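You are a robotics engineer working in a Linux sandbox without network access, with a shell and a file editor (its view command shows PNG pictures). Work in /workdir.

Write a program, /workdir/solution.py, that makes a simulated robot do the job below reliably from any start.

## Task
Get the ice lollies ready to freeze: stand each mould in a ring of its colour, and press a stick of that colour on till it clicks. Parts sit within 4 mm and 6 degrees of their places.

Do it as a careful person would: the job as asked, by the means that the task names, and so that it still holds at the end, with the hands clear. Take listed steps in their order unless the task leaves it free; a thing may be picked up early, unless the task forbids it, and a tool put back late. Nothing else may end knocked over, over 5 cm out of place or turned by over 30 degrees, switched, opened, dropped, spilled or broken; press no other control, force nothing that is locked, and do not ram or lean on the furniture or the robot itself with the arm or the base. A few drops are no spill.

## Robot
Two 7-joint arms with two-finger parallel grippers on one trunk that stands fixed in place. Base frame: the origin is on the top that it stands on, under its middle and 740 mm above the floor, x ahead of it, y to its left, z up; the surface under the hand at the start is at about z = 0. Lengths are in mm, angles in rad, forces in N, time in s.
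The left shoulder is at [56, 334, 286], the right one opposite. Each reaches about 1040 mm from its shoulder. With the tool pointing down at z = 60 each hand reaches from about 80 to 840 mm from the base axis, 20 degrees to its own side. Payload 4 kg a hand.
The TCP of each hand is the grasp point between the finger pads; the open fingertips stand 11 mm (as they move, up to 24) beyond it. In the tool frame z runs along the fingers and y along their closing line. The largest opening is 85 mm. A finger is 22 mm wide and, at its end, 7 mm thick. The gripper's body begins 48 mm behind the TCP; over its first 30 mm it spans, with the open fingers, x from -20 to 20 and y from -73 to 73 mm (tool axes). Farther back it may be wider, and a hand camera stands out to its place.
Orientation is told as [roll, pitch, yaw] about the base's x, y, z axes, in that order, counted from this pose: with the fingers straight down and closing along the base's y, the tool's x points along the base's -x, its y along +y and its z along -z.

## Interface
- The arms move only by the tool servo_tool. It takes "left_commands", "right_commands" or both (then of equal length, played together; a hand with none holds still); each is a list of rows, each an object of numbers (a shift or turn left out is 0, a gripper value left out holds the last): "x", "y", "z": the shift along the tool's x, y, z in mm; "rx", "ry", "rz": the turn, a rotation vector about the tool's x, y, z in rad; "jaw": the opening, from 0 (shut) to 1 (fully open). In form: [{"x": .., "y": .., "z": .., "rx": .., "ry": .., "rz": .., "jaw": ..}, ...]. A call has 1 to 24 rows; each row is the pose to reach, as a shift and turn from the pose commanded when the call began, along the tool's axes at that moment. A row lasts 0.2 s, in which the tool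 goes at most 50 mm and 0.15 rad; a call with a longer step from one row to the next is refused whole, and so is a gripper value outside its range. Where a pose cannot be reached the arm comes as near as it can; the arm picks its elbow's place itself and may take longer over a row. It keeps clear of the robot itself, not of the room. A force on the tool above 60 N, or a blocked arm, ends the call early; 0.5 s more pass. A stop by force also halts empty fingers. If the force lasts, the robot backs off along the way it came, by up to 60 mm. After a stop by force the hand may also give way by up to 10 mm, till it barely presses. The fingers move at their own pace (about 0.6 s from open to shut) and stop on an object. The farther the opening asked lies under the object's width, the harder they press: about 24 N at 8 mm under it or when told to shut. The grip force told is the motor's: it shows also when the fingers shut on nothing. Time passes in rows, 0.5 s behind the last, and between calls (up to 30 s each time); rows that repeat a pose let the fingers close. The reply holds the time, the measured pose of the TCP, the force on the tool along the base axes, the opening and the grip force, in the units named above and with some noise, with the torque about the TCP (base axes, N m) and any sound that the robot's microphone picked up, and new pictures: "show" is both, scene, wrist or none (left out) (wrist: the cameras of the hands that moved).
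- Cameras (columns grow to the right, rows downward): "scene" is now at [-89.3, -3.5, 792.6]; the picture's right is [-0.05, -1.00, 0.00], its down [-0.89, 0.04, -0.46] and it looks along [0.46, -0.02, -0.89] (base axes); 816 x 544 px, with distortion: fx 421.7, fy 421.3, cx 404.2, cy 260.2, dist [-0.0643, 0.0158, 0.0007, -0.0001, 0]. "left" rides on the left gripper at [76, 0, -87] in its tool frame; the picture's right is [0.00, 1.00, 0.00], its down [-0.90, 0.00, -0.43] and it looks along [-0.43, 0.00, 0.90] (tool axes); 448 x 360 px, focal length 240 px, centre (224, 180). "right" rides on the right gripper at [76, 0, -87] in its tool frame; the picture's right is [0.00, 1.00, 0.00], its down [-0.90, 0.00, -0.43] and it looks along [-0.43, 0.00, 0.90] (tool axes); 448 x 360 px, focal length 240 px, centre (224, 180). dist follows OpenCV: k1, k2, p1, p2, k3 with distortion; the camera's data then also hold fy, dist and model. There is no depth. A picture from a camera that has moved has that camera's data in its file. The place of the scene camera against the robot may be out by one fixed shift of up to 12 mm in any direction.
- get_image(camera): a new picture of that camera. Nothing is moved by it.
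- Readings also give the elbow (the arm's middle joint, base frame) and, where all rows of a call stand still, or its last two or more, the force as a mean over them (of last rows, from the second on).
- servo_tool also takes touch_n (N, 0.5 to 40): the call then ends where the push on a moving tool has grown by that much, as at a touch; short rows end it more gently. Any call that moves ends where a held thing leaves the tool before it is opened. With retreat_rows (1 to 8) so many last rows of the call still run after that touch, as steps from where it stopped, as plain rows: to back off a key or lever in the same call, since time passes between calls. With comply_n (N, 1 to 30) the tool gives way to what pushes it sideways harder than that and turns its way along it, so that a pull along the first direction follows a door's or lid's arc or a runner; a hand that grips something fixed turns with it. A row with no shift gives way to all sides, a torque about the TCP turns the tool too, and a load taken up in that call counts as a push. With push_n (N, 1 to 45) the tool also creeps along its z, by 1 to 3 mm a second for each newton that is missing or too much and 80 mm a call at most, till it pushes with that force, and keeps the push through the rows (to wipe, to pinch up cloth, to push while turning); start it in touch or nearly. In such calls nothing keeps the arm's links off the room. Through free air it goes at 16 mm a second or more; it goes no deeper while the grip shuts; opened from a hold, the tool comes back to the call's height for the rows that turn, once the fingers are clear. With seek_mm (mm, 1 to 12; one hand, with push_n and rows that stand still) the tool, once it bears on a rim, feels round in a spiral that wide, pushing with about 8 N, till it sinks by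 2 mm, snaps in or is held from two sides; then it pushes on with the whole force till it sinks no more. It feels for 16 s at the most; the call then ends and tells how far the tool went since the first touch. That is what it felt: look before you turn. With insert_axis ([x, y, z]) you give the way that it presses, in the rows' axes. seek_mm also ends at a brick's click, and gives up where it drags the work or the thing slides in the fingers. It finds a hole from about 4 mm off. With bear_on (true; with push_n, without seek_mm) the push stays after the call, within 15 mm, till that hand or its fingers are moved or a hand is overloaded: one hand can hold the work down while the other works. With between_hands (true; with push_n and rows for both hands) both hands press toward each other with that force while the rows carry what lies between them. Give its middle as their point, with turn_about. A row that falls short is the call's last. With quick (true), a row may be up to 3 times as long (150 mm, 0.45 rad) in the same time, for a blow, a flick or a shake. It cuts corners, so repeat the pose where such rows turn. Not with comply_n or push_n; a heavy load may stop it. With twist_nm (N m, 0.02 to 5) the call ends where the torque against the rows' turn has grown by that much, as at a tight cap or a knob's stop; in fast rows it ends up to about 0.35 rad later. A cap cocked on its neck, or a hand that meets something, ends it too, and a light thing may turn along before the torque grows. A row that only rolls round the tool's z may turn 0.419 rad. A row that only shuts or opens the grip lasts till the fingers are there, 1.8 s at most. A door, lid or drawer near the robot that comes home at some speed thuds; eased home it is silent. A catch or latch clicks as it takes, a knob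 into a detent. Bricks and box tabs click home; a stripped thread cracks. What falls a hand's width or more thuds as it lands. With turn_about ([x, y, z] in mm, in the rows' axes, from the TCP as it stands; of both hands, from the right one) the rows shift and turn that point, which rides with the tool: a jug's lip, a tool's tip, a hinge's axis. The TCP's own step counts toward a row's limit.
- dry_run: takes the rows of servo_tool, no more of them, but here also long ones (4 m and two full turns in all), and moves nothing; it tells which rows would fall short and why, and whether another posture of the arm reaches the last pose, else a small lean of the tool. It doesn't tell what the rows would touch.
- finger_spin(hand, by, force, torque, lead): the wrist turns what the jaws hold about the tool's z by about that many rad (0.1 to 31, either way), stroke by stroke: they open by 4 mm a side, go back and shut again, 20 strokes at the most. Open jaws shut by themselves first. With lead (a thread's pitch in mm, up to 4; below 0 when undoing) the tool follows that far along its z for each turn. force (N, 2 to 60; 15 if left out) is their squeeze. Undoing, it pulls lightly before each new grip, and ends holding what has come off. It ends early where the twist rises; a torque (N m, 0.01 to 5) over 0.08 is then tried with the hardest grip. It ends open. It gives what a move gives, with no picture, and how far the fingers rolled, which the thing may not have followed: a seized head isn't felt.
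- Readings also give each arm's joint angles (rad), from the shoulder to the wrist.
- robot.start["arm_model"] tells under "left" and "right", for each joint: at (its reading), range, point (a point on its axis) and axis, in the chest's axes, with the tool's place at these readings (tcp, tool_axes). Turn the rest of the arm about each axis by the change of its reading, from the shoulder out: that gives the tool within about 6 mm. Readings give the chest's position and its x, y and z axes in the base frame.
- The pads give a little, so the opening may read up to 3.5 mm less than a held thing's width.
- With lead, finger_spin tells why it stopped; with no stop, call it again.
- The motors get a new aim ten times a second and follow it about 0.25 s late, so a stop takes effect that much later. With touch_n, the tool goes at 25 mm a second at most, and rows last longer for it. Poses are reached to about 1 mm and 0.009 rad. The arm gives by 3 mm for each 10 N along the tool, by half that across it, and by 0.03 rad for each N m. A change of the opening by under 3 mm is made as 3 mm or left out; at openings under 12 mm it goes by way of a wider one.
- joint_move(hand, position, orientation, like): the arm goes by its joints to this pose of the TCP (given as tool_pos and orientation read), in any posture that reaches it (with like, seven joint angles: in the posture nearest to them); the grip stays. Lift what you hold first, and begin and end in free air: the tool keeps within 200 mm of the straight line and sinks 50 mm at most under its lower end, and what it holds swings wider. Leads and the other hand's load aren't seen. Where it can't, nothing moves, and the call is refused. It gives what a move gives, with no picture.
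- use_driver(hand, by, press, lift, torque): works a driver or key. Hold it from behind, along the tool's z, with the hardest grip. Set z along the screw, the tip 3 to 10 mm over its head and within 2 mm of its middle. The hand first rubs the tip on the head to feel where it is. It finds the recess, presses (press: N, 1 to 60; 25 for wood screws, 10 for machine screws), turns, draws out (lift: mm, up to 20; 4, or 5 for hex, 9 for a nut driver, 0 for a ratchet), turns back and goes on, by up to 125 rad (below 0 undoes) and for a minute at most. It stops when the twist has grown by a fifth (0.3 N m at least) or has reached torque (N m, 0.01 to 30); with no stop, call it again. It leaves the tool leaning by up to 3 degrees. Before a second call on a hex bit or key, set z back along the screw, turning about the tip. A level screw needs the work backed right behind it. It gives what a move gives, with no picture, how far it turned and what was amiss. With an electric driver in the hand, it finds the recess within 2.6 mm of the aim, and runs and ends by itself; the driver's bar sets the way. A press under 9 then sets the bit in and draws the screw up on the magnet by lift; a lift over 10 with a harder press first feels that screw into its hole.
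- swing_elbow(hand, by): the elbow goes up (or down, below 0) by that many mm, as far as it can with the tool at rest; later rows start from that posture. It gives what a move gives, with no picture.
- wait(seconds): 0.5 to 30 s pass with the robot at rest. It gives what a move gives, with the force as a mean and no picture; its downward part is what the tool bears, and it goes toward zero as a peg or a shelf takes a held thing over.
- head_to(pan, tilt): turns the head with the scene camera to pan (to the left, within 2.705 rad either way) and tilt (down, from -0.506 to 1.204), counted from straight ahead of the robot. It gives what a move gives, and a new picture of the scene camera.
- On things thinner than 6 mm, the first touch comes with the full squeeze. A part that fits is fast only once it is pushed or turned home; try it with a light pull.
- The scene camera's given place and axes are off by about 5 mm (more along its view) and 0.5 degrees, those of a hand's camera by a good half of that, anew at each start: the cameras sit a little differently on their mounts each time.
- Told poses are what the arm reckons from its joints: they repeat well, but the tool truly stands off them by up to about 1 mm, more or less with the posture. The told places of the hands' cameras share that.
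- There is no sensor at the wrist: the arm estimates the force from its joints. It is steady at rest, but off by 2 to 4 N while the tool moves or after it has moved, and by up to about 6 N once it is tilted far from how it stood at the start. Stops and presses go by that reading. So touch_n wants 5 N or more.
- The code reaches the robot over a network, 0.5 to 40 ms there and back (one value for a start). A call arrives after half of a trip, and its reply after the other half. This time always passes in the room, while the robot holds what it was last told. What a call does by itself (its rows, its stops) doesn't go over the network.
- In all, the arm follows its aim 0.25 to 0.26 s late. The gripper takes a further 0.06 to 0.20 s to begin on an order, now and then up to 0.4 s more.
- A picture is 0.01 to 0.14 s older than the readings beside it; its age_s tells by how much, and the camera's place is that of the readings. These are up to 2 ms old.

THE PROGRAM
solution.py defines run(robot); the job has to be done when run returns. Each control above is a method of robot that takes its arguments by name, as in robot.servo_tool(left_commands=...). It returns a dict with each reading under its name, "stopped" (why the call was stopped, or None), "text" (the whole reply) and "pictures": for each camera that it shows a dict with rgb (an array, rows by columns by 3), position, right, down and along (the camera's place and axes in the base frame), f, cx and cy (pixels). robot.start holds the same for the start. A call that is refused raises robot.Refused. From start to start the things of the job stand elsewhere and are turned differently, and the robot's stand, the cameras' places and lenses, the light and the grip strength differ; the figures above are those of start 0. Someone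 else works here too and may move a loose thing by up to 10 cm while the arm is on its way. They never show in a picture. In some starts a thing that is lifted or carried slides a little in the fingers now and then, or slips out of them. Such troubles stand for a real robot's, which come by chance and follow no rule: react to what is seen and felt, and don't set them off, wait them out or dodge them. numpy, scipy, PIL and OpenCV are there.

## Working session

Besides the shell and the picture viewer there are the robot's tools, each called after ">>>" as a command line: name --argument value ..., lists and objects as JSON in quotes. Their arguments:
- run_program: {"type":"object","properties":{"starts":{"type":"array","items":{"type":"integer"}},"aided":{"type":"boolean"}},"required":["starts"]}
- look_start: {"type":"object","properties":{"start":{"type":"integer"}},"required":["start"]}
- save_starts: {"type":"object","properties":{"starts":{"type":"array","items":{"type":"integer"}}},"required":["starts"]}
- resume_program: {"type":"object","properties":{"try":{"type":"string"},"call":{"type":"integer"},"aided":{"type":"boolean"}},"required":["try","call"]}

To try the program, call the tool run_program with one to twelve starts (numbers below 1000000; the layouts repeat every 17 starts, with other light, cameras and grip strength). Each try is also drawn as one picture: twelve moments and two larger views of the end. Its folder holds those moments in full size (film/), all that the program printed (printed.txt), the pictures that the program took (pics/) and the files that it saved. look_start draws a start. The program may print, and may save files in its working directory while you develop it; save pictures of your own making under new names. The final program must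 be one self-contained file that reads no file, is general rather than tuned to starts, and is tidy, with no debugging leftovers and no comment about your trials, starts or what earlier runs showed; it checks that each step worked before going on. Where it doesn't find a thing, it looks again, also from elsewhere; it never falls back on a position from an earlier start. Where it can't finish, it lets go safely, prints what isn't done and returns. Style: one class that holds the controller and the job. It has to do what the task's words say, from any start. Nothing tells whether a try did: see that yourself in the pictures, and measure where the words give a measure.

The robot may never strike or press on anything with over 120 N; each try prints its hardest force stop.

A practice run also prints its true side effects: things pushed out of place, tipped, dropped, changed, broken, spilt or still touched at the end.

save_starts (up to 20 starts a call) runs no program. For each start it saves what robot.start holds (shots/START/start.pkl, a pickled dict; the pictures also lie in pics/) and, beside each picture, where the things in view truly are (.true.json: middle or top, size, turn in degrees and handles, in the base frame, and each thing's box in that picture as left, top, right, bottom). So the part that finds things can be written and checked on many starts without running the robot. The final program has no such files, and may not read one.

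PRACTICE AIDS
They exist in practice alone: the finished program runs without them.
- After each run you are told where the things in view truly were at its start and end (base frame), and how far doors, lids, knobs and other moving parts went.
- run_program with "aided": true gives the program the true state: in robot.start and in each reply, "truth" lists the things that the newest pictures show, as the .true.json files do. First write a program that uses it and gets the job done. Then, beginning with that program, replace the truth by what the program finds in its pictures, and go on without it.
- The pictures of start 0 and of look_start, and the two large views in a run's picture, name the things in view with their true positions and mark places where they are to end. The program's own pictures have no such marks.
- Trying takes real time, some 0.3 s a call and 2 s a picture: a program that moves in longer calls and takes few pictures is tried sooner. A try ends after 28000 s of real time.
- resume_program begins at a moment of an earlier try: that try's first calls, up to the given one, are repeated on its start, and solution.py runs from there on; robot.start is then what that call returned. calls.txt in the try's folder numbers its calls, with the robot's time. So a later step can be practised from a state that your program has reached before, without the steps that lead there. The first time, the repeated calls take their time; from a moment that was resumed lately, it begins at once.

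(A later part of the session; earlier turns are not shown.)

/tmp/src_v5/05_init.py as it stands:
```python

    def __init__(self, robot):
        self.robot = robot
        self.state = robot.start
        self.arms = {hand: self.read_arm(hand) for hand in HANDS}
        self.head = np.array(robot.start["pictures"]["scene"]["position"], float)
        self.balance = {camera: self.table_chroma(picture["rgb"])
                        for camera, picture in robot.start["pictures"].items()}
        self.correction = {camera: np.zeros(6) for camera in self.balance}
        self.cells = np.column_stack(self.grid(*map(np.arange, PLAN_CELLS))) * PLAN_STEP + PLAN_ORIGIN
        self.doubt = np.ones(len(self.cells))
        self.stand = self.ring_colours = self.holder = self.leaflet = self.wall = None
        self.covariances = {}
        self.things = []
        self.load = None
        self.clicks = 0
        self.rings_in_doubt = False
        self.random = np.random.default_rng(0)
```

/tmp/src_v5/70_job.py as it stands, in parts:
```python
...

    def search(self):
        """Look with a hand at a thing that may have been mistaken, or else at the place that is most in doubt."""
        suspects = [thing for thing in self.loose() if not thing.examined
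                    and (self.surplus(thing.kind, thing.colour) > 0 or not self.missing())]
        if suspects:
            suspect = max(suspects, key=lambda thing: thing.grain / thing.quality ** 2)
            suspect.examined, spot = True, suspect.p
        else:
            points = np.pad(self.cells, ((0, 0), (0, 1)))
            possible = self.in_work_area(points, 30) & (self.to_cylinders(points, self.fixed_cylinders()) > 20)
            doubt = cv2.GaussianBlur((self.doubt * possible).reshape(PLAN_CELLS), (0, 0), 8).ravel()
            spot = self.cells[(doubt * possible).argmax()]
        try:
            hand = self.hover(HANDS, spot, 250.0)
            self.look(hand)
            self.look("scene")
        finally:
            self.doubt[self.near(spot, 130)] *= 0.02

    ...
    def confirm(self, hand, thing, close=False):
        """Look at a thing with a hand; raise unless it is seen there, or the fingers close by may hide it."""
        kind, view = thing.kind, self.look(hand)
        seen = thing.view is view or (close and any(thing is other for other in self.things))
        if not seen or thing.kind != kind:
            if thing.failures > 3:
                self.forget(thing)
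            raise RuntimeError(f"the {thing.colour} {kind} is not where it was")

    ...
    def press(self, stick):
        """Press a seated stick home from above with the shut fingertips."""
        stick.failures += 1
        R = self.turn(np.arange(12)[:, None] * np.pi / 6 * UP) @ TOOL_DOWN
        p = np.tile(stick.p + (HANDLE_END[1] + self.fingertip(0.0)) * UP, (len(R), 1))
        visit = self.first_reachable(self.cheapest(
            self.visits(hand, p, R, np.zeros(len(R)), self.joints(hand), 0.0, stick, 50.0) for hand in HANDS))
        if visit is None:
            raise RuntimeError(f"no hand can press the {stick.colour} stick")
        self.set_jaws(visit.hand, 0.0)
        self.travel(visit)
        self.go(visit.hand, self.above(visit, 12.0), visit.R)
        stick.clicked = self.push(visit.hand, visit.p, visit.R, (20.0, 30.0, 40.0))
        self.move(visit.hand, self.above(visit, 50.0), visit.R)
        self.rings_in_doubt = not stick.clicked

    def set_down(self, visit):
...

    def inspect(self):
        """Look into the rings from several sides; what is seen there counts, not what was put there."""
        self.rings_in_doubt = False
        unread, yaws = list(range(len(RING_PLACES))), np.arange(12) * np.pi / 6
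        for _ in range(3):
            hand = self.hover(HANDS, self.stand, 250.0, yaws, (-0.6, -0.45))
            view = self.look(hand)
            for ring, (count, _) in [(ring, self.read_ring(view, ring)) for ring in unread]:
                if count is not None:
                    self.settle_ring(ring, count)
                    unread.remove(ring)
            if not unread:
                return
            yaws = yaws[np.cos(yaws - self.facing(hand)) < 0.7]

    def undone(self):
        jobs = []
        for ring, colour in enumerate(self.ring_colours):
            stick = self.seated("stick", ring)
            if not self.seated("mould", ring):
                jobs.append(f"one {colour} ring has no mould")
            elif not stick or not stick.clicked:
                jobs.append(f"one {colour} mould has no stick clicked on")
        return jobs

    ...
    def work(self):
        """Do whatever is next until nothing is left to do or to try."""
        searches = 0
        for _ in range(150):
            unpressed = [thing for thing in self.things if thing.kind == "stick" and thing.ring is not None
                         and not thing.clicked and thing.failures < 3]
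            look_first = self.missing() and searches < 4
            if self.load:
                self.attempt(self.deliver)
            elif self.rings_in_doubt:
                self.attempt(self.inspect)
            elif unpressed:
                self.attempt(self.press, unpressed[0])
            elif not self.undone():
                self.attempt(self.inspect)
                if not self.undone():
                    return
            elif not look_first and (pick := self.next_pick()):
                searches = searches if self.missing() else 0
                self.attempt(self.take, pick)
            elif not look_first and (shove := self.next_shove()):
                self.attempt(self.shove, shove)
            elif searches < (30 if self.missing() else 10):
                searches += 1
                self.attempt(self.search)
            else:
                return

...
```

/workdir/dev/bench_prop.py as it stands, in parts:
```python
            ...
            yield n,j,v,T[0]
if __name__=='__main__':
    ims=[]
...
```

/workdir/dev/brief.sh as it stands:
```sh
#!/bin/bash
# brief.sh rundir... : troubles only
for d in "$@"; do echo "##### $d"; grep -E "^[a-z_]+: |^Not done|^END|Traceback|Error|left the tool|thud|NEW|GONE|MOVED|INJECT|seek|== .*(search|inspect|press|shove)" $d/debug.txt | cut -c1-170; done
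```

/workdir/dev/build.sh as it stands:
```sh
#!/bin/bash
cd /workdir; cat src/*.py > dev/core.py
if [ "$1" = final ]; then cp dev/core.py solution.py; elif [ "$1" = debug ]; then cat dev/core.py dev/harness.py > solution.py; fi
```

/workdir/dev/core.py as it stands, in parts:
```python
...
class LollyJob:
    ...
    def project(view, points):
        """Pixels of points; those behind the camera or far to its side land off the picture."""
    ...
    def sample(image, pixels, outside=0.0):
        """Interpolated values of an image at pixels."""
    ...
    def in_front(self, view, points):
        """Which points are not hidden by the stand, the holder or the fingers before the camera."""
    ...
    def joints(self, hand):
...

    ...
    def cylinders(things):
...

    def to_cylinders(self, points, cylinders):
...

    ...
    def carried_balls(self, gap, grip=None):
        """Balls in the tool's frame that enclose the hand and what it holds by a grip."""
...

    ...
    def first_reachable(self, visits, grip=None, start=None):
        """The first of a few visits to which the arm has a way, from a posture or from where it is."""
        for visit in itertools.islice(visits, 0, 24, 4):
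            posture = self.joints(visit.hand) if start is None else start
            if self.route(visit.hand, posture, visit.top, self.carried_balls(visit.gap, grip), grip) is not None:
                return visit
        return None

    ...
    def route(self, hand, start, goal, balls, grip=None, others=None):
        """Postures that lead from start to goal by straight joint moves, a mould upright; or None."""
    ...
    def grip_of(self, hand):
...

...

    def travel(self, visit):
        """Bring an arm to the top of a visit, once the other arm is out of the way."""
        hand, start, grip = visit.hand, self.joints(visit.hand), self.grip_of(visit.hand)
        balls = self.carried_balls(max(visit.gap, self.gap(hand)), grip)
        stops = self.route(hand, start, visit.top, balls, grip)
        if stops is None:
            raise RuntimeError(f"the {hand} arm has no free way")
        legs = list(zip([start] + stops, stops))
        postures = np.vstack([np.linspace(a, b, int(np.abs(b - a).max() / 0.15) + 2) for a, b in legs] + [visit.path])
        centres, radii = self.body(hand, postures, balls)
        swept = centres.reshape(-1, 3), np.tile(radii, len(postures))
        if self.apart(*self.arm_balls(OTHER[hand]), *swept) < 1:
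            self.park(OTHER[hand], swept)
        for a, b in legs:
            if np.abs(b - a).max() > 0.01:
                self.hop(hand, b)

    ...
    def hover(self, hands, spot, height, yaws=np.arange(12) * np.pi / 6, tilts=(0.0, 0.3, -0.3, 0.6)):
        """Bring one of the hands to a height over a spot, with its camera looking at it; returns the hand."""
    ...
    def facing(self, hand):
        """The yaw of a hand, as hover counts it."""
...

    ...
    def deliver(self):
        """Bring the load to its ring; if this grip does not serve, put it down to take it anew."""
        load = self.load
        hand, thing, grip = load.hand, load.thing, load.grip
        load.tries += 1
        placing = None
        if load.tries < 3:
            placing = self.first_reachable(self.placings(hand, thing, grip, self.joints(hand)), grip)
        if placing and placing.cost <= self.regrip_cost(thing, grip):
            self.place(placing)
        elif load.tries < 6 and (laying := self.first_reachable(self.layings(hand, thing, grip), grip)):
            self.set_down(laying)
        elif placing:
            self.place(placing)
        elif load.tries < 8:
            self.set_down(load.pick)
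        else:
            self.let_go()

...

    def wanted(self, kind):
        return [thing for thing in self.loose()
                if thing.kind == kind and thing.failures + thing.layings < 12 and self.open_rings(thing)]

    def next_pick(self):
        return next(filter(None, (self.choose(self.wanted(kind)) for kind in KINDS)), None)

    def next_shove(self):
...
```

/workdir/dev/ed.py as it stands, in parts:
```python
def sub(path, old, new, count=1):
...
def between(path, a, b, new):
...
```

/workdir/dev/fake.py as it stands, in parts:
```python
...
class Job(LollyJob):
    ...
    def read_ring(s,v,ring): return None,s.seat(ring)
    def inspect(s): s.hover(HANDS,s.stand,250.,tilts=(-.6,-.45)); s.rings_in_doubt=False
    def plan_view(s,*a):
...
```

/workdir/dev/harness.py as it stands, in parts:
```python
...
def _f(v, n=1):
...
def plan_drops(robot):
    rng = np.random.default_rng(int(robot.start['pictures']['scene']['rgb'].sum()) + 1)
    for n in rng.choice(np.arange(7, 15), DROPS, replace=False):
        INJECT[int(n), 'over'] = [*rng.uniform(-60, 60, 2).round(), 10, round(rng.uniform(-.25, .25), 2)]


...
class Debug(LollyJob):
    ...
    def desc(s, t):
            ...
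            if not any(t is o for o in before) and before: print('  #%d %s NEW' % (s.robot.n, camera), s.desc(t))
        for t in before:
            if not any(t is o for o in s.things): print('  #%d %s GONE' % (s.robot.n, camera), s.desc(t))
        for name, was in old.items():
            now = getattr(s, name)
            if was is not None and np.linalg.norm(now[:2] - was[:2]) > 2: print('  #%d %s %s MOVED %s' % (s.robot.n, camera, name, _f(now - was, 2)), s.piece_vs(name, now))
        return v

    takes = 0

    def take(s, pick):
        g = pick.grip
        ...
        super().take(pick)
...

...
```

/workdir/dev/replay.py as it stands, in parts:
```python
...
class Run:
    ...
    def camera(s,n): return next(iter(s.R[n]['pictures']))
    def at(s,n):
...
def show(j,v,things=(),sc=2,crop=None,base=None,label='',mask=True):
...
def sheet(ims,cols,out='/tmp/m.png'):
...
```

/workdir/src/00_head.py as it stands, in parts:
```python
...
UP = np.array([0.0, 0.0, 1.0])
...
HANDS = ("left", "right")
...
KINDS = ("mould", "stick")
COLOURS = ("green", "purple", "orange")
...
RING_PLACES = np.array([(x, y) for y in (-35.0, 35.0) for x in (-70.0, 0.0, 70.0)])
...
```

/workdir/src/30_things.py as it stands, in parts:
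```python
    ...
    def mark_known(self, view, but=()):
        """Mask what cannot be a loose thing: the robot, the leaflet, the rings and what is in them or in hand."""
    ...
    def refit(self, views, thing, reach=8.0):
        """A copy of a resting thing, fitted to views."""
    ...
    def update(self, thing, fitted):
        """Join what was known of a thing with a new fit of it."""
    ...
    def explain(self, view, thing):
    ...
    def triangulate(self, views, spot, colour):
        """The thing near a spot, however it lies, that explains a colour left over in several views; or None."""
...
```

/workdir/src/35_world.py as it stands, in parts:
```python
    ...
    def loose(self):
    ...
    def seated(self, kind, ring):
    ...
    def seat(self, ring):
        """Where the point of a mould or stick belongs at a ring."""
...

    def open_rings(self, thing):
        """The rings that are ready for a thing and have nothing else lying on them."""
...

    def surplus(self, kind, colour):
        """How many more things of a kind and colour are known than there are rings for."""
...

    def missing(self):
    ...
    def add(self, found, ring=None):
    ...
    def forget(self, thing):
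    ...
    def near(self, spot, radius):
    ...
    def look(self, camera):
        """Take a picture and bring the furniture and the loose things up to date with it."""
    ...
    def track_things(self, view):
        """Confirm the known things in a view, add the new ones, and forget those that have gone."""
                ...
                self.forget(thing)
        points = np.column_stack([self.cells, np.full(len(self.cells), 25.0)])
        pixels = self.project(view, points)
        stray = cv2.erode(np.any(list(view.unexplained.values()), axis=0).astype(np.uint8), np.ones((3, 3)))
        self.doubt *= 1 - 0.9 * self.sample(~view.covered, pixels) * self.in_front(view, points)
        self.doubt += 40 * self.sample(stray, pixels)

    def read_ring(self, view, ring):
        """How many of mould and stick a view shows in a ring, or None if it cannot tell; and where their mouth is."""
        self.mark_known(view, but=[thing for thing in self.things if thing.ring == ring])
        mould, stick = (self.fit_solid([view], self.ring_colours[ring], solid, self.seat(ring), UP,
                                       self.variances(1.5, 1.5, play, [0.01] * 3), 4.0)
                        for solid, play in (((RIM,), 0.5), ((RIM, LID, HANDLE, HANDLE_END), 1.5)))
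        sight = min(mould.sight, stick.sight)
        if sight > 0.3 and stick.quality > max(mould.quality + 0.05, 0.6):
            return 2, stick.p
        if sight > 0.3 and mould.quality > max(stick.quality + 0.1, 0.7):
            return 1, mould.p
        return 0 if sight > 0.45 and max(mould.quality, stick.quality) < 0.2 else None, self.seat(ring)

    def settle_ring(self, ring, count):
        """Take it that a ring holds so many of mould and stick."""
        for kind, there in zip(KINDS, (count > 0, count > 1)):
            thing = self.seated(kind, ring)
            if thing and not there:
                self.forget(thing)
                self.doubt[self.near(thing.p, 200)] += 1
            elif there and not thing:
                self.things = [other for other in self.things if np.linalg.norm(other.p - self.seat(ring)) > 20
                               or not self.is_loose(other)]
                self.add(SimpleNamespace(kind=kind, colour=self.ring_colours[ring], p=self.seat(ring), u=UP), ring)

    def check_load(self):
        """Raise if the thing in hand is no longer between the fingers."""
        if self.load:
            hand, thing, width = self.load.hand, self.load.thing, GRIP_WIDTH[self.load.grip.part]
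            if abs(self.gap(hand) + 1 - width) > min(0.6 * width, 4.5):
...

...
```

```bash
cd /workdir; cat > /tmp/e7.py <<'EOF'
import sys; sys.path.insert(0,'/workdir/dev')
from ed import sub, between
between('src/35_world.py', "    def open_rings(", "    def surplus(", '''    def littered(self, ring, but):
        """Whether any loose thing but one lies on a ring."""
        others = self.cylinders(other for other in self.loose() if other is not but)
        return self.to_cylinders(self.seat(ring) - [[0, 0, 0], [0, 0, 25]], others).min() < 20

    def open_rings(self, thing):
        """The rings that are ready for a thing."""
        return [ring for ring in np.flatnonzero(self.ring_colours == thing.colour) if not self.littered(ring, thing)
                and not self.seated(thing.kind, ring) and (thing.kind == "mould" or self.seated("mould", ring))]

''')
between('src/35_world.py', "        points = np.column_stack([self.cells, np.full(len(self.cells), 25.0)])", "    def read_ring(", '''        points = np.column_stack([self.cells, np.full(len(self.cells), 25.0)])
        pixels = self.project(view, points)
        stray = cv2.erode(np.any(list(view.unexplained.values()), axis=0).astype(np.uint8), np.ones((3, 3)))
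        view.stray = self.sample(stray, pixels)
        self.doubt *= 1 - 0.9 * self.sample(~view.covered, pixels) * self.in_front(view, points)
        self.doubt += 40 * view.stray

    def sort_out(self, views, spot):
        """Judge by several views together what lies loose round a spot."""
        for view in views:
            self.mark_known(view)
        for thing in self.loose():
            fitted = self.refit(views, thing, 4.0) if np.linalg.norm(thing.p[:2] - spot[:2]) < 200 else None
            if fitted and fitted.sight > 0.25 and fitted.quality < 0.75:
                self.forget(thing)
            elif fitted and fitted.sight > 0.25:
                self.update(thing, fitted)
        for colour in COLOURS:
            for _ in range(2):
                for view, thing in itertools.product(views, self.loose()):
                    self.explain(view, thing)
                found = self.triangulate(views, spot, colour)
                if found is None:
                    break
                self.add(found)

''')
between('src/35_world.py', "    def settle_ring(", "    def check_load(", '''    def settle_ring(self, ring, count):
        """Take it that a ring holds so many of mould and stick, unless something lies askew on it."""
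        fallen_in = next((thing for thing in self.loose() if thing.u[2] > 0.95
                          and np.linalg.norm((thing.p - self.seat(ring)) / [4, 4, 10]) < 1), None)
        if self.littered(ring, fallen_in):
            return
        for kind, there in zip(KINDS, (count > 0, count > 1)):
            thing = self.seated(kind, ring)
            if thing and not there:
                self.forget(thing)
                self.doubt[self.near(thing.p, 200)] += 1
            elif there and not thing:
                self.forget(fallen_in)
                self.add(SimpleNamespace(kind=kind, colour=self.ring_colours[ring], p=self.seat(ring), u=UP), ring)

''')
between('src/70_job.py', "    def search(", "        if suspects:", '''    def look_round(self, spot):
        """Views of a spot from up to three sides, taken as they are asked for."""
        yaws = np.arange(12) * np.pi / 6
        with contextlib.suppress(RuntimeError):
            for _ in range(3):
                hand = self.hover(HANDS, spot, 250.0, yaws, (-0.6, -0.45))
                yield self.look(hand)
                yaws = yaws[np.cos(yaws - self.facing(hand)) < 0.7]

    def troublesome(self):
        return [thing for thing in self.loose() if thing.failures > 1 and not thing.examined]

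    def search(self):
        """Look with a hand at a thing that may have been mistaken, or else at the place that is most in doubt."""
        suspects = self.troublesome() or [thing for thing in self.loose() if not thing.examined
                                          and (self.surplus(thing.kind, thing.colour) > 0 or not self.missing())]
''')
sub('src/70_job.py', '''            hand = self.hover(HANDS, spot, 250.0)
            self.look(hand)
            self.look("scene")
''', '''            view = self.look(self.hover(HANDS, spot, 250.0))
            if suspects or view.stray[self.near(spot, 110)].sum() > 8:
                self.sort_out([view, *self.look_round(spot)], spot)
            self.look("scene")
''')
between('src/70_job.py', "    def inspect(", "    def undone(", '''    def inspect(self):
        """Look into the rings from several sides; what is seen there counts, not what was put there."""
        thorough, self.rings_in_doubt = self.rings_in_doubt, False
        views, counts = [], {}
        for view in self.look_round(self.stand):
            views.append(view)
            for ring in range(len(RING_PLACES)):
                if ring not in counts and (count := self.read_ring(view, ring)[0]) is not None:
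                    counts[ring] = count
            if len(counts) == len(RING_PLACES) and not thorough:
                break
        if not views:
            raise RuntimeError("no hand can look into the rings")
        self.sort_out(views, self.stand)
        for ring, count in counts.items():
            self.settle_ring(ring, count)

''')
sub('src/70_job.py', '''        """Look at a thing with a hand; raise unless it is seen there, or the fingers close by may hide it."""
        kind, view = thing.kind, self.look(hand)
        seen = thing.view is view or (close and any(thing is other for other in self.things))
''', '''        """Look at a thing with a hand; raise unless it is seen there, or the fingers or its props may hide it."""
        kind, view = thing.kind, self.look(hand)
        seen = thing.view is view or ((close or thing.leaning) and any(thing is other for other in self.things))
''')
sub('src/70_job.py', '''        stick.failures += 1
        R = self.turn''', '''        self.presses[stick.ring] += 1
        R = self.turn''')
sub('src/70_job.py', '''        self.rings_in_doubt = not stick.clicked
''', '''        if not stick.clicked:
            self.forget(stick)
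            self.rings_in_doubt = True
''')
sub('src/70_job.py', '''                         and not thing.clicked and thing.failures < 3]
            look_first = self.missing() and searches < 4
''', '''                         and not thing.clicked and self.presses[thing.ring] < 3]
            look_first = (self.missing() or self.troublesome()) and searches < 4
''')
sub('src/05_init.py', "        self.clicks = 0\n", "        self.clicks = 0\n        self.presses = np.zeros(len(RING_PLACES), int)\n")
sub('dev/harness.py', '''    takes = 0
''', '''    def sort_out(s, views, spot):
        before = list(s.things); t0 = time.process_time()
        super().sort_out(views, spot)
        print('  #%d sorted %d views at %s in %.1f s' % (s.robot.n, len(views), _f(spot, 0), time.process_time() - t0))
        for t in s.things:
            if not any(t is o for o in before): print('  #%d TRI NEW' % s.robot.n, s.desc(t))
        for t in before:
            if not any(t is o for o in s.things): print('  #%d TRI GONE' % s.robot.n, s.desc(t))

    takes = 0
''')
EOF
python /tmp/e7.py; dev/build.sh debug; awk 'length > 120 {print FILENAME": "FNR": "length}' src/*.py
cat > dev/bench_tri.py <<'EOF'
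"""Several-view judgement of the stand's surroundings, in the logged inspection views."""
import sys; sys.path.insert(0,'dev')
from replay import *
import time,re
def cases(pat):
    for d in sorted(glob.glob('runs/'+pat)):
        if not os.path.exists(d+'/debug.txt'): continue
        marks=[(int(a),b) for a,b in re.findall(r'^== #(\d+) t\d+ (\w+)',open(d+'/debug.txt').read(),re.M)]
        spans=[(a,b) for (a,w),(b,_) in zip(marks,marks[1:]) if w=='inspect']
        try: r=Run(d)
        except Exception as e: continue
        for a,b in spans:
            ns=[n for n in r.views if a<n<=b and r.camera(n)!='scene']
            if len(ns)>=2: yield d,r,ns
def err(t,T):
    c=t.p-t.u*(40 if t.kind=='mould' else 11.5)
    return min([np.linalg.norm(c-x['centre']) for x in T if x['name']==t.colour+' lolly '+t.kind],default=999)
if __name__=='__main__':
    for d,r,ns in cases(sys.argv[1]):
        V=[];T=[]
        for n in ns: j,v,t=r.at(n); V.append(v); T+=t or []
        for t in j.things: vars(t).setdefault('layings',0)
        j.things=[t for t in j.things if not(t.kind=='stick' and t.ring is not None and not t.clicked)]
        j.track_things(v); before=list(j.things); t0=time.time()
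        j.sort_out(V,j.stand)
        out=['+%s %s e%.0f q%.2f'%(t.colour[0],t.kind,err(t,T),t.quality) for t in j.things if not any(t is o for o in before)]
        out+=['-%s %s e%.0f'%(t.colour[0],t.kind,err(t,T)) for t in before if not any(t is o for o in j.things)]
        out+=['!%s %s e%.0f'%(t.colour[0],t.kind,err(t,T)) for t in j.loose() if 5<err(t,T)<999 and any(t is o for o in before) and np.linalg.norm(t.p[:2]-j.stand[:2])<200]
        print(d[6:].replace('_start',' '),ns[0],len(ns),'%.0fs'%(time.time()-t0),'; '.join(out),flush=True)
EOF
python dev/bench_tri.py '01[1-5]*' > /tmp/o1 2>&1 & python dev/bench_tri.py '01[67]*' > /tmp/o2 2>&1; wait; cat /tmp/o1 /tmp/o2
```

```text
11 5 126 2 7s 
11 5 357 2 5s 
12 10 80 3 6s 
12 12 245 2 6s 
12 15 322 2 6s 
13 10 426 2 3s 
13 19 344 2 10s +g stick e2 q0.93
13 22 133 2 9s 
13 22 423 2 4s 
13 24 412 3 6s 
13 25 81 2 10s 
13 28 288 2 10s +g stick e3 q0.91
13 28 312 3 10s 
15 22 75 3 6s 
15 28 170 2 8s 
15 28 267 2 7s 
15 28 632 2 5s 
15 28 717 2 5s 
15 35 316 2 8s 
15 38 516 2 4s 
17 109 245 3 10s +g stick e1 q0.84; -p stick e0; -g stick e49
17 109 335 3 21s +g stick e1 q0.84; +p stick e1 q0.87; -g stick e54; -p stick e26; -p stick e106
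17 111 226 2 11s +g stick e3 q0.84
17 111 303 3 10s +p stick e1 q0.88
17 111 409 3 8s +p stick e2 q0.86
17 111 423 3 10s +p stick e2 q0.87
17 111 435 3 9s +p stick e3 q0.86
17 111 449 3 10s +p stick e3 q0.88
17 111 472 3 8s +p stick e3 q0.88
17 112 116 3 7s 
17 112 330 3 12s +p stick e1 q0.90; -p stick e146; -p stick e158
17 113 277 2 9s +p stick e0 q0.85
17 114 303 2 6s 
17 114 365 2 4s 
17 115 425 2 3s 
17 116 268 3 4s 
```

```bash
cd /workdir; cat > /tmp/a.py <<'EOF'
import sys; sys.path.insert(0,'dev')
from bench_tri import *
ims=[]
for pat in ('015_start35','017_start109','017_start112','012*','013*'):
  for d,r,ns in cases(pat):
    V=[];T=[]
    for n in ns: j,v,t=r.at(n); V.append(v); T+=t or []
    for t in j.things: vars(t).setdefault('layings',0)
    j.track_things(v)
    for w in V: j.mark_known(w)
    o=[]
    for t in j.loose():
        if np.linalg.norm(t.p[:2]-j.stand[:2])<200:
            f=j.refit(V,t,4.); o.append('%s e%.0f q%.2f s%.2f'%(t.kind[0],err(t,T),f.quality,f.sight))
            if err(t,T)<4 and f.quality<.8 and f.sight>.25: ims+=[show(j,w,[t],sc=1.5,crop=(t.p,60),mask=False) for w in V]
    if pat[:3]=='015': ims+=[show(j,w,j.loose(),sc=1,crop=(np.append(j.stand[:2],70),90),mask=True) for w in V]
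    if o: print(d[5:],ns[0],' | '.join(o))
sheet(ims,8)
EOF
python /tmp/a.py
```

```text
017_start109 245 s e0 q0.58 s0.36 | s e49 q0.57 s0.39
017_start109 335 s e54 q0.42 s0.50 | s e26 q0.40 s0.41 | s e106 q0.07 s0.69
017_start112 116 s e1 q0.88 s0.75 | s e0 q0.87 s0.84 | s e1 q0.92 s1.00
017_start112 330 s e0 q0.89 s0.78 | s e146 q0.27 s0.58 | s e158 q0.18 s0.73
012_start10 80 s e1 q0.87 s0.88 | s e1 q0.86 s0.87 | s e1 q0.93 s0.98
013_start25 81 s e2 q0.92 s0.45
013_start28 312 s e2 q0.90 s0.53 | s e1 q0.87 s0.55
```

View /tmp/m.png

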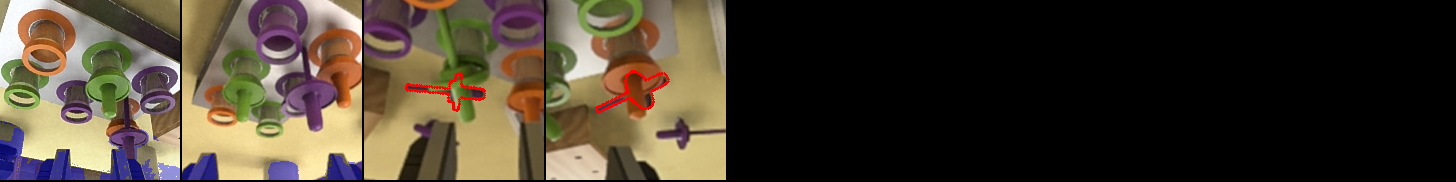

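```bash
cd /workdir; sed -i 's/|seek|/|seek|TRI|/' dev/brief.sh; cat > dev/score.py <<'EOF'
"""One line a run: whether the true end state is right (from the last truth in the log)."""
import sys,re
for d in sys.argv[1:]:
    s=open(d+'/debug.txt').read()
    print(d[5:], 'NOT DONE' if 'Not done' in s else 'done', 'CRASH'*('Traceback' in s), 'inject',s.count('INJECT'),'slips',s.count('left the tool'),'troubles',len(re.findall(r'^[a-z_]+: ',s,re.M)),'tri',s.count('TRI NEW'),re.findall(r'END t \d+ calls \d+',s))
EOF
sed -i 's/    def inspect(s): /    def sort_out(s,*a): pass\n    def inspect(s): /' dev/fake.py; dev/build.sh debug; grep -n "^DROPS" solution.py
```

```text
1913:DROPS = 2
```

>>> run_program --starts '[109,111,112,117,118,119,120,121]' --aided true

```text
start 109: the program ran to its end; ended at 825 s after 460 calls; force stops 0; side effects: none; picture: runs/018_start109/film.png
truly, at the start (base frame, mm): lolly stand middle [435.0, -167.0, 25.0], turned 174.0 degrees; green lolly mould middle [209.0, -216.0, 40.0], turned 35.0 degrees; purple lolly mould middle [371.0, 10.0, 40.0], turned 123.0 degrees; orange lolly mould middle [155.0, -110.0, 40.0], turned -4.0 degrees; orange lolly mould middle [482.0, 232.0, 40.0], turned 34.0 degrees; green lolly mould middle [238.0, 84.0, 40.0], turned 150.0 degrees; purple lolly mould middle [497.0, 46.0, 40.0], turned -172.0 degrees; green lolly stick middle [203.0, -574.0, 23.0], turned 73.0 degrees; purple lolly stick middle [517.0, -484.0, 23.0], turned -21.0 degrees; orange lolly stick middle [115.0, -205.0, 23.0], turned -100.0 degrees; orange lolly stick middle [308.0, -336.0, 23.0], turned 159.0 degrees; purple lolly stick middle [470.0, -342.0, 23.0], turned -161.0 degrees; stick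 holder middle [340.0, -470.0, 30.0], turned -90.0 degrees; leaflet middle [666.0, -163.0, 133.0], turned -90.0 degrees
truly, at the end (base frame, mm): lolly stand middle [435.0, -167.0, 25.0], turned 174.0 degrees; green lolly mould middle [508.0, -139.0, 45.0], turned 61.0 degrees; purple lolly mould middle [363.0, -194.0, 45.0], turned 106.0 degrees; orange lolly mould middle [502.0, -209.0, 45.0], turned -24.0 degrees; orange lolly mould middle [369.0, -126.0, 45.0], turned -11.0 degrees; green lolly mould middle [431.0, -202.0, 45.0], turned 91.0 degrees; purple lolly mould middle [439.0, -131.0, 45.0], turned -156.0 degrees; green lolly stick middle [431.0, -202.0, 74.0], turned 9.0 degrees; purple lolly stick middle [363.0, -194.0, 74.0], turned -75.0 degrees; orange lolly stick middle [502.0, -209.0, 74.0], turned 151.0 degrees; orange lolly stick middle [369.0, -126.0, 74.0], turned -165.0 degrees; green lolly stick middle [508.0, -139.0, 74.0], turned 165.0 degrees; purple lolly stick middle [439.0, -132.0, 74.0], turned 175.0 degrees; stick holder middle [340.0, -470.0, 30.0], turned -90.0 degrees
END t 825 calls 460 pics 126 real 802 cpu 191

start 111: the program ran to its end; ended at 669 s after 402 calls; force stops 0; side effects: none; picture: runs/018_start111/film.png
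truly, at the start (base frame, mm): lolly stand middle [366.0, -29.0, 25.0], turned -83.0 degrees; green lolly mould middle [89.0, 215.0, 40.0], turned -126.0 degrees; purple lolly mould middle [177.0, 121.0, 40.0], turned 29.0 degrees; orange lolly mould middle [246.0, 287.0, 40.0], turned -133.0 degrees; orange lolly mould middle [400.0, 198.0, 40.0], turned -115.0 degrees; green lolly mould middle [158.0, 388.0, 40.0], turned 2.0 degrees; purple lolly mould middle [444.0, 297.0, 40.0], turned 148.0 degrees; green lolly stick middle [467.0, -250.0, 23.0], turned 119.0 degrees; purple lolly stick middle [195.0, -138.0, 23.0], turned 44.0 degrees; orange lolly stick middle [305.0, -206.0, 56.0], turned -90.0 degrees; orange lolly stick middle [228.0, -264.0, 23.0], turned 138.0 degrees; green lolly stick middle [201.0, -25.0, 23.0], turned -58.0 degrees; purple lolly stick middle [161.0, -387.0, 23.0], turned -88.0 degrees; stick holder middle [340.0, -270.0, 30.0], turned -90.0 degrees; leaflet middle [671.0, 21.0, 133.0], turned -100.0 degrees
truly, at the end (base frame, mm): lolly stand middle [366.0, -29.0, 25.0], turned -83.0 degrees; green lolly mould middle [401.0, -25.0, 45.0], turned -140.0 degrees; purple lolly mould middle [410.0, -94.0, 45.0], turned -15.0 degrees; orange lolly mould middle [340.0, -102.0, 45.0], turned -163.0 degrees; orange lolly mould middle [391.0, 44.0, 45.0], turned -141.0 degrees; green lolly mould middle [322.0, 37.0, 45.0], turned 3.0 degrees; purple lolly mould middle [332.0, -33.0, 45.0], turned 96.0 degrees; green lolly stick middle [401.0, -25.0, 74.0], turned 138.0 degrees; purple lolly stick middle [332.0, -33.0, 74.0], turned 5.0 degrees; orange lolly stick middle [340.0, -102.0, 74.0], turned -75.0 degrees; orange lolly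 stick middle [391.0, 44.0, 74.0], turned -103.0 degrees; green lolly stick middle [322.0, 37.0, 74.0], turned 158.0 degrees; purple lolly stick middle [410.0, -94.0, 74.0], turned 69.0 degrees
END t 669 calls 402 pics 109 real 649 cpu 107

start 112: the program ran to its end; ended at 737 s after 444 calls; force stops 0; side effects: none; picture: runs/018_start112/film.png
truly, at the start (base frame, mm): lolly stand middle [343.0, -217.0, 25.0], turned 88.0 degrees; green lolly mould middle [369.0, 143.0, 40.0], turned -137.0 degrees; purple lolly mould middle [332.0, 211.0, 40.0], turned 70.0 degrees; orange lolly mould middle [407.0, 225.0, 40.0], turned -96.0 degrees; orange lolly mould middle [278.0, -11.0, 40.0], turned -92.0 degrees; green lolly mould middle [173.0, 115.0, 40.0], turned -76.0 degrees; purple lolly mould middle [463.0, 104.0, 40.0], turned -147.0 degrees; green lolly stick middle [205.0, -568.0, 23.0], turned 139.0 degrees; purple lolly stick middle [375.0, -470.0, 56.0], turned -90.0 degrees; orange lolly stick middle [470.0, -196.0, 23.0], turned 29.0 degrees; orange lolly stick middle [467.0, -520.0, 23.0], turned -168.0 degrees; green lolly stick middle [221.0, -340.0, 23.0], turned -92.0 degrees; purple lolly stick middle [202.0, -128.0, 23.0], turned 169.0 degrees; leaflet middle [642.0, -243.0, 133.0], turned -89.0 degrees; stick holder middle [340.0, -470.0, 30.0], turned -90.0 degrees
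truly, at the end (base frame, mm): lolly stand middle [343.0, -217.0, 25.0], turned 88.0 degrees; green lolly mould middle [308.0, -216.0, 45.0], turned 178.0 degrees; purple lolly mould middle [378.0, -219.0, 45.0], turned 26.0 degrees; orange lolly mould middle [380.0, -149.0, 45.0], turned -141.0 degrees; orange lolly mould middle [306.0, -287.0, 45.0], turned -105.0 degrees; green lolly mould middle [375.0, -288.0, 45.0], turned -166.0 degrees; purple lolly mould middle [310.0, -145.0, 45.0], turned -178.0 degrees; green lolly stick middle [375.0, -288.0, 74.0], turned -5.0 degrees; purple lolly stick middle [378.0, -219.0, 74.0], turned -45.0 degrees; orange lolly stick middle [380.0, -149.0, 74.0], turned 122.0 degrees; orange lolly stick middle [306.0, -287.0, 74.0], turned -116.0 degrees; green lolly stick middle [308.0, -216.0, 74.0], turned 165.0 degrees; purple lolly stick middle [310.0, -145.0, 74.0], turned 176.0 degrees; stick holder middle [340.0, -470.0, 30.0], turned -90.0 degrees
END t 737 calls 444 pics 117 real 685 cpu 110

start 117: the program ran to its end; ended at 694 s after 426 calls; force stops 0; side effects: none; picture: runs/018_start117/film.png
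truly, at the start (base frame, mm): lolly stand middle [426.0, 97.0, 25.0], turned 74.0 degrees; green lolly mould middle [301.0, 300.0, 40.0], turned -78.0 degrees; purple lolly mould middle [557.0, 380.0, 40.0], turned -91.0 degrees; orange lolly mould middle [170.0, 313.0, 40.0], turned -69.0 degrees; orange lolly mould middle [268.0, 213.0, 40.0], turned 139.0 degrees; green lolly mould middle [518.0, 508.0, 40.0], turned 136.0 degrees; purple lolly mould middle [201.0, 91.0, 40.0], turned -28.0 degrees; green lolly stick middle [169.0, -221.0, 23.0], turned -25.0 degrees; purple lolly stick middle [375.0, -170.0, 56.0], turned -90.0 degrees; orange lolly stick middle [305.0, -106.0, 56.0], turned -90.0 degrees; orange lolly stick middle [165.0, -118.0, 23.0], turned -4.0 degrees; green lolly stick middle [245.0, -7.0, 23.0], turned 175.0 degrees; purple lolly stick middle [489.0, -216.0, 23.0], turned -27.0 degrees; stick holder middle [340.0, -170.0, 30.0], turned -90.0 degrees; leaflet middle [680.0, 21.0, 133.0], turned -92.0 degrees
truly, at the end (base frame, mm): lolly stand middle [426.0, 97.0, 25.0], turned 74.0 degrees; green lolly mould middle [392.0, 108.0, 45.0], turned -123.0 degrees; purple lolly mould middle [413.0, 175.0, 45.0], turned -122.0 degrees; orange lolly mould middle [373.0, 39.0, 45.0], turned -99.0 degrees; orange lolly mould middle [479.0, 155.0, 45.0], turned 124.0 degrees; green lolly mould middle [441.0, 21.0, 45.0], turned 76.0 degrees; purple lolly mould middle [461.0, 87.0, 45.0], turned -43.0 degrees; green lolly stick middle [441.0, 21.0, 74.0], turned -137.0 degrees; purple lolly stick middle [461.0, 87.0, 74.0], turned -75.0 degrees; orange lolly stick middle [373.0, 39.0, 74.0], turned -75.0 degrees; orange lolly stick middle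 [479.0, 155.0, 74.0], turned 75.0 degrees; green lolly stick middle [392.0, 108.0, 74.0], turned 153.0 degrees; purple lolly stick middle [413.0, 175.0, 74.0], turned -47.0 degrees
END t 694 calls 426 pics 110 real 640 cpu 92

start 118: the program ran to its end; ended at 777 s after 438 calls; force stops 0; side effects: none; picture: runs/018_start118/film.png
truly, at the start (base frame, mm): lolly stand middle [423.0, 37.0, 25.0], turned -100.0 degrees; green lolly mould middle [425.0, 414.0, 40.0], turned 61.0 degrees; purple lolly mould middle [471.0, 247.0, 40.0], turned -67.0 degrees; orange lolly mould middle [402.0, 286.0, 40.0], turned -115.0 degrees; orange lolly mould middle [256.0, 249.0, 40.0], turned -78.0 degrees; green lolly mould middle [400.0, 212.0, 40.0], turned -117.0 degrees; purple lolly mould middle [243.0, 324.0, 40.0], turned 78.0 degrees; green lolly stick middle [172.0, -278.0, 23.0], turned -98.0 degrees; purple lolly stick middle [492.0, -325.0, 23.0], turned 28.0 degrees; orange lolly stick middle [181.0, 49.0, 23.0], turned -162.0 degrees; orange lolly stick middle [228.0, -428.0, 23.0], turned 152.0 degrees; green lolly stick middle [510.0, -193.0, 23.0], turned 25.0 degrees; purple lolly stick middle [250.0, -95.0, 23.0], turned -116.0 degrees; stick holder middle [340.0, -270.0, 30.0], turned -90.0 degrees; leaflet middle [710.0, 74.0, 133.0], turned -90.0 degrees
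truly, at the end (base frame, mm): lolly stand middle [423.0, 37.0, 25.0], turned -100.0 degrees; green lolly mould middle [401.0, 111.0, 45.0], turned 14.0 degrees; purple lolly mould middle [388.0, 44.0, 45.0], turned -107.0 degrees; orange lolly mould middle [377.0, -26.0, 45.0], turned -79.0 degrees; orange lolly mould middle [470.0, 98.0, 45.0], turned -107.0 degrees; green lolly mould middle [457.0, 30.0, 45.0], turned -95.0 degrees; purple lolly mould middle [445.0, -38.0, 45.0], turned 35.0 degrees; green lolly stick middle [457.0, 30.0, 74.0], turned -180.0 degrees; purple lolly stick middle [445.0, -38.0, 74.0], turned -74.0 degrees; orange lolly stick middle [470.0, 98.0, 74.0], turned -177.0 degrees; orange lolly stick middle [377.0, -26.0, 74.0], turned -76.0 degrees; green lolly stick middle [401.0, 111.0, 74.0], turned 75.0 degrees; purple lolly stick middle [388.0, 44.0, 74.0], turned 150.0 degrees
END t 777 calls 438 pics 114 real 732 cpu 130

start 119: the program ran to its end; ended at 606 s after 381 calls; force stops 0; side effects: none; picture: runs/018_start119/film.png
truly, at the start (base frame, mm): lolly stand middle [350.0, 12.0, 25.0], turned -90.0 degrees; green lolly mould middle [535.0, 195.0, 40.0], turned 37.0 degrees; purple lolly mould middle [351.0, 415.0, 40.0], turned 127.0 degrees; orange lolly mould middle [428.0, 201.0, 40.0], turned -106.0 degrees; orange lolly mould middle [198.0, 207.0, 40.0], turned -14.0 degrees; green lolly mould middle [218.0, 44.0, 40.0], turned -37.0 degrees; purple lolly mould middle [493.0, 96.0, 40.0], turned 120.0 degrees; green lolly stick middle [220.0, -306.0, 23.0], turned -69.0 degrees; purple lolly stick middle [473.0, -303.0, 23.0], turned 2.0 degrees; orange lolly stick middle [166.0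, 114.0, 23.0], turned 4.0 degrees; orange lolly stick middle [494.0, -205.0, 23.0], turned -167.0 degrees; green lolly stick middle [371.0, -447.0, 23.0], turned 13.0 degrees; purple lolly stick middle [199.0, -137.0, 23.0], turned -156.0 degrees; stick holder middle [340.0, -270.0, 30.0], turned -90.0 degrees; leaflet middle [697.0, -34.0, 133.0], turned -88.0 degrees
truly, at the end (base frame, mm): lolly stand middle [350.0, 12.0, 25.0], turned -90.0 degrees; green lolly mould middle [384.0, 12.0, 45.0], turned 6.0 degrees; purple lolly mould middle [316.0, 12.0, 45.0], turned 66.0 degrees; orange lolly mould middle [384.0, 82.0, 45.0], turned -135.0 degrees; orange lolly mould middle [315.0, -58.0, 45.0], turned -44.0 degrees; green lolly mould middle [315.0, 82.0, 45.0], turned -22.0 degrees; purple lolly mould middle [385.0, -58.0, 45.0], turned 105.0 degrees; green lolly stick middle [384.0, 12.0, 74.0], turned -164.0 degrees; purple lolly stick middle [385.0, -58.0, 74.0], turned -59.0 degrees; orange lolly stick middle [315.0, -58.0, 74.0], turned -45.0 degrees; orange lolly stick middle [384.0, 82.0, 74.0], turned 88.0 degrees; green lolly stick middle [315.0, 82.0, 74.0], turned -64.0 degrees; purple lolly stick middle [316.0, 12.0, 74.0], turned 46.0 degrees
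END t 606 calls 381 pics 97 real 567 cpu 77

start 120: the program ran to its end; ended at 698 s after 429 calls; force stops 0; side effects: none; picture: runs/018_start120/film.png
truly, at the start (base frame, mm): lolly stand middle [300.0, -50.0, 25.0], turned -90.0 degrees; green lolly mould middle [472.0, 309.0, 40.0], turned 136.0 degrees; purple lolly mould middle [350.0, 305.0, 40.0], turned 32.0 degrees; orange lolly mould middle [141.0, 30.0, 40.0], turned 4.0 degrees; orange lolly mould middle [284.0, 165.0, 40.0], turned 123.0 degrees; green lolly mould middle [177.0, 313.0, 40.0], turned -134.0 degrees; purple lolly mould middle [159.0, 239.0, 40.0], turned 159.0 degrees; green lolly stick middle [255.0, -384.0, 56.0], turned -90.0 degrees; purple lolly stick middle [151.0, -190.0, 23.0], turned -134.0 degrees; orange lolly stick middle [31.0, -156.0, 23.0], turned -144.0 degrees; orange lolly stick middle [466.0, -333.0, 23.0], turned 52.0 degrees; green lolly stick middle [270.0, -475.0, 18.0], turned -93.0 degrees; purple lolly stick middle [414.0, -217.0, 23.0], turned 126.0 degrees; stick holder middle [290.0, -320.0, 30.0], turned -90.0 degrees; leaflet middle [614.0, -10.0, 133.0], turned -82.0 degrees
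truly, at the end (base frame, mm): lolly stand middle [300.0, -50.0, 25.0], turned -90.0 degrees; green lolly mould middle [335.0, -50.0, 45.0], turned 92.0 degrees; purple lolly mould middle [336.0, -120.0, 45.0], turned -13.0 degrees; orange lolly mould middle [265.0, -119.0, 45.0], turned 34.0 degrees; orange lolly mould middle [335.0, 19.0, 45.0], turned 94.0 degrees; green lolly mould middle [266.0, 20.0, 45.0], turned -137.0 degrees; purple lolly mould middle [266.0, -49.0, 45.0], turned 159.0 degrees; green lolly stick middle [335.0, -50.0, 74.0], turned -89.0 degrees; purple lolly stick middle [336.0, -120.0, 74.0], turned 104.0 degrees; orange lolly stick middle [335.0, 19.0, 74.0], turned -145.0 degrees; orange lolly stick middle [265.0, -119.0, 74.0], turned -29.0 degrees; green lolly stick middle [266.0, 20.0, 74.0], turned 32.0 degrees; purple lolly stick middle [266.0, -49.0, 74.0], turned 15.0 degrees
END t 698 calls 429 pics 109 real 644 cpu 92

start 121: the program ran to its end; ended at 716 s after 432 calls; force stops 0; side effects: none; picture: runs/018_start121/film.png
truly, at the start (base frame, mm): lolly stand middle [406.0, 72.0, 25.0], turned 2.0 degrees; green lolly mould middle [169.0, 64.0, 40.0], turned -140.0 degrees; purple lolly mould middle [230.0, 187.0, 40.0], turned 0.0 degrees; orange lolly mould middle [401.0, 243.0, 40.0], turned 63.0 degrees; orange lolly mould middle [513.0, 223.0, 40.0], turned -44.0 degrees; green lolly mould middle [484.0, -74.0, 40.0], turned -64.0 degrees; purple lolly mould middle [421.0, 391.0, 40.0], turned -67.0 degrees; green lolly stick middle [178.0, -342.0, 23.0], turned -61.0 degrees; purple lolly stick middle [207.0, -14.0, 23.0], turned 180.0 degrees; orange lolly stick middle [217.0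, -93.0, 23.0], turned 18.0 degrees; orange lolly stick middle [361.0, -461.0, 23.0], turned -3.0 degrees; green lolly stick middle [473.0, -226.0, 23.0], turned 41.0 degrees; purple lolly stick middle [144.0, -181.0, 23.0], turned -164.0 degrees; stick holder middle [340.0, -270.0, 30.0], turned -90.0 degrees; leaflet middle [661.0, -72.0, 133.0], turned -92.0 degrees
truly, at the end (base frame, mm): lolly stand middle [406.0, 72.0, 25.0], turned 2.0 degrees; green lolly mould middle [337.0, 34.0, 45.0], turned -170.0 degrees; purple lolly mould middle [407.0, 36.0, 45.0], turned 16.0 degrees; orange lolly mould middle [335.0, 104.0, 45.0], turned 33.0 degrees; orange lolly mould middle [477.0, 40.0, 45.0], turned -60.0 degrees; green lolly mould middle [405.0, 108.0, 45.0], turned -51.0 degrees; purple lolly mould middle [474.0, 111.0, 45.0], turned -112.0 degrees; green lolly stick middle [337.0, 34.0, 74.0], turned 159.0 degrees; purple lolly stick middle [474.0, 111.0, 74.0], turned 84.0 degrees; orange lolly stick middle [477.0, 40.0, 74.0], turned 51.0 degrees; orange lolly stick middle [335.0, 104.0, 74.0], turned 178.0 degrees; green lolly stick middle [405.0, 108.0, 74.0], turned -166.0 degrees; purple lolly stick middle [407.0, 36.0, 74.0], turned -141.0 degrees
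END t 716 calls 432 pics 108 real 665 cpu 92
```

```bash
cd /workdir; python dev/score.py runs/018*; for d in runs/018*; do echo "# $d"; grep -E "^[a-z_]+: |TRI|seek|== .*(press|shove)" $d/debug.txt | grep -v "not in the fingers" | cut -c1-140; done
```

```text
018_start109 done  inject 2 slips 0 troubles 4 tri 2 ['END t 825 calls 460']
018_start111 done  inject 1 slips 1 troubles 2 tri 1 ['END t 669 calls 402']
018_start112 done  inject 1 slips 0 troubles 3 tri 0 ['END t 737 calls 444']
018_start117 done  inject 2 slips 0 troubles 3 tri 0 ['END t 694 calls 426']
018_start118 done  inject 2 slips 1 troubles 5 tri 0 ['END t 777 calls 438']
018_start119 done  inject 1 slips 0 troubles 2 tri 0 ['END t 606 calls 381']
018_start120 done  inject 2 slips 0 troubles 2 tri 0 ['END t 698 calls 429']
018_start121 done  inject 1 slips 1 troubles 2 tri 0 ['END t 716 calls 432']
# runs/018_start109
  #42 TRI GONE orange mould p[472 517 20] u[-0.98 0.18 0.09] q0.73 g1.8 f0 ERR [29.2 277.4 -23.5] 85deg
take: the orange stick is not where it was
take: the green stick is not where it was
  #279 TRI NEW purple stick p[365 -180 96] u[-0.12 -0.66 0.75] q0.85 g0.4 f0 LEAN ERR [1.2 1.1 -0.5] -0deg
  #279 TRI GONE purple stick p[252 -141 22] u[-0.87 0.16 -0.46] q0.80 g1.9 f0 ERR [-102.5 31.2 -60.2] 75deg
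  #344 TRI NEW purple stick p[433 -189 96] u[-0.11 -0.66 0.74] q0.91 g0.3 f0 LEAN ERR [0.5 -0.5 -0.6] 0deg
  #344 TRI GONE purple stick p[369 -79 22] u[0.45 -0.84 0.31] q0.89 g1.7 f0 ERR [0.7 124.4 -55.6] 72deg
# runs/018_start111
  #330 TRI NEW purple stick p[364 2 71] u[0.19 0.86 -0.48] q0.86 g0.4 f0 LEAN ERR [-1.3 -0.1 -1.7] -1deg
    #393 t653 servo_tool l {'push_n': 20.0, 'seek_mm': 8.0, 'insert_axis': [0.9973781902385057, -5.908565003156684e-17, 0.07236536213246507]
# runs/018_start112
take: the green stick is not where it was
take: the hand's goal has moved
# runs/018_start117
take: the green stick is not where it was
# runs/018_start118
deliver: the right arm has no free way
  #248 TRI GONE orange mould p[281 148 20] u[-0.34 0.93 0.11] q0.72 g1.7 f0 ERR [-2.9 -1.6 -1.3] -1deg
deliver: the right arm has no free way
# runs/018_start119
deliver: the hand's goal has moved
# runs/018_start120
# runs/018_start121
```

```bash
cd /workdir; cat > /tmp/e8.py <<'EOF'
import sys; sys.path.insert(0,'/workdir/dev')
from ed import sub, between
sub('src/50_plan.py', '''        """The first of a few visits to which the arm has a way, from a posture or from where it is."""
''', '''        """The first of a few visits to which the arm has a route, from a posture or from where it is."""
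''')
sub('src/50_plan.py', '''            if self.route(visit.hand, posture, visit.top, self.carried_balls(visit.gap, grip), grip) is not None:
''', '''            visit.stops = self.route(visit.hand, posture, visit.top, self.carried_balls(visit.gap, grip), grip)
            if visit.stops:
''')
between('src/60_move.py', "    def travel(", "        postures = np.vstack", '''    def travel(self, visit):
        """Bring an arm along its route to the top of a visit, once the other arm is out of the way."""
        hand, balls = visit.hand, self.carried_balls(visit.gap, self.grip_of(visit.hand))
        legs = list(zip([self.joints(hand)] + visit.stops, visit.stops))
''')
sub('src/70_job.py', "        elif load.tries < 8:\n", "        elif load.tries < 8 and self.first_reachable([load.pick], grip):\n")
sub('src/35_world.py', "fitted.quality < 0.75:\n                self.forget", "fitted.quality < 0.65:\n                self.forget")
between('src/70_job.py', "    def wanted(", "    def next_pick", '''    def wanted(self, kind):
        """The things of a kind that a ring waits for; of too many, only those that were seen well."""
        return [thing for thing in self.loose()
                if thing.kind == kind and thing.failures + thing.layings < 12 and self.open_rings(thing)
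                and (self.surplus(kind, thing.colour) <= 0 or thing.quality > 0.8 or thing.examined)]

''')
sub('dev/harness.py', "np.arange(7, 15)", "np.arange(2, 12)")
sub('dev/harness.py', "DROPS = 2", "DROPS = 3")
EOF
python /tmp/e8.py; dev/build.sh debug; sed -n '/def travel/,/def park(/p' dev/core.py; sed -n '/def deliver/,/def place(/p' dev/core.py; python dev/fake.py 4
```

```text
    def travel(self, visit):
        """Bring an arm along its route to the top of a visit, once the other arm is out of the way."""
        hand, balls = visit.hand, self.carried_balls(visit.gap, self.grip_of(visit.hand))
        legs = list(zip([self.joints(hand)] + visit.stops, visit.stops))
        postures = np.vstack([np.linspace(a, b, int(np.abs(b - a).max() / 0.15) + 2) for a, b in legs] + [visit.path])
        centres, radii = self.body(hand, postures, balls)
        swept = centres.reshape(-1, 3), np.tile(radii, len(postures))
        if self.apart(*self.arm_balls(OTHER[hand]), *swept) < 1:
            self.park(OTHER[hand], swept)
        for a, b in legs:
            if np.abs(b - a).max() > 0.01:
                self.hop(hand, b)

    def park(self, hand, swept=None):
    def deliver(self):
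        """Bring the load to its ring; if this grip does not serve, put it down to take it anew."""
        load = self.load
        hand, thing, grip = load.hand, load.thing, load.grip
        load.tries += 1
        placing = None
        if load.tries < 3:
            placing = self.first_reachable(self.placings(hand, thing, grip, self.joints(hand)), grip)
        if placing and placing.cost <= self.regrip_cost(thing, grip):
            self.place(placing)
        elif load.tries < 6 and (laying := self.first_reachable(self.layings(hand, thing, grip), grip)):
            self.set_down(laying)
        elif placing:
            self.place(placing)
        elif load.tries < 8 and self.first_reachable([load.pick], grip):
            self.set_down(load.pick)
        else:
            self.let_go()

    def place(self, placing):
4 n 12 undone [] [] relaid 1 least 1.57 sim 423 hops 49 worst 34 cpu 22
```

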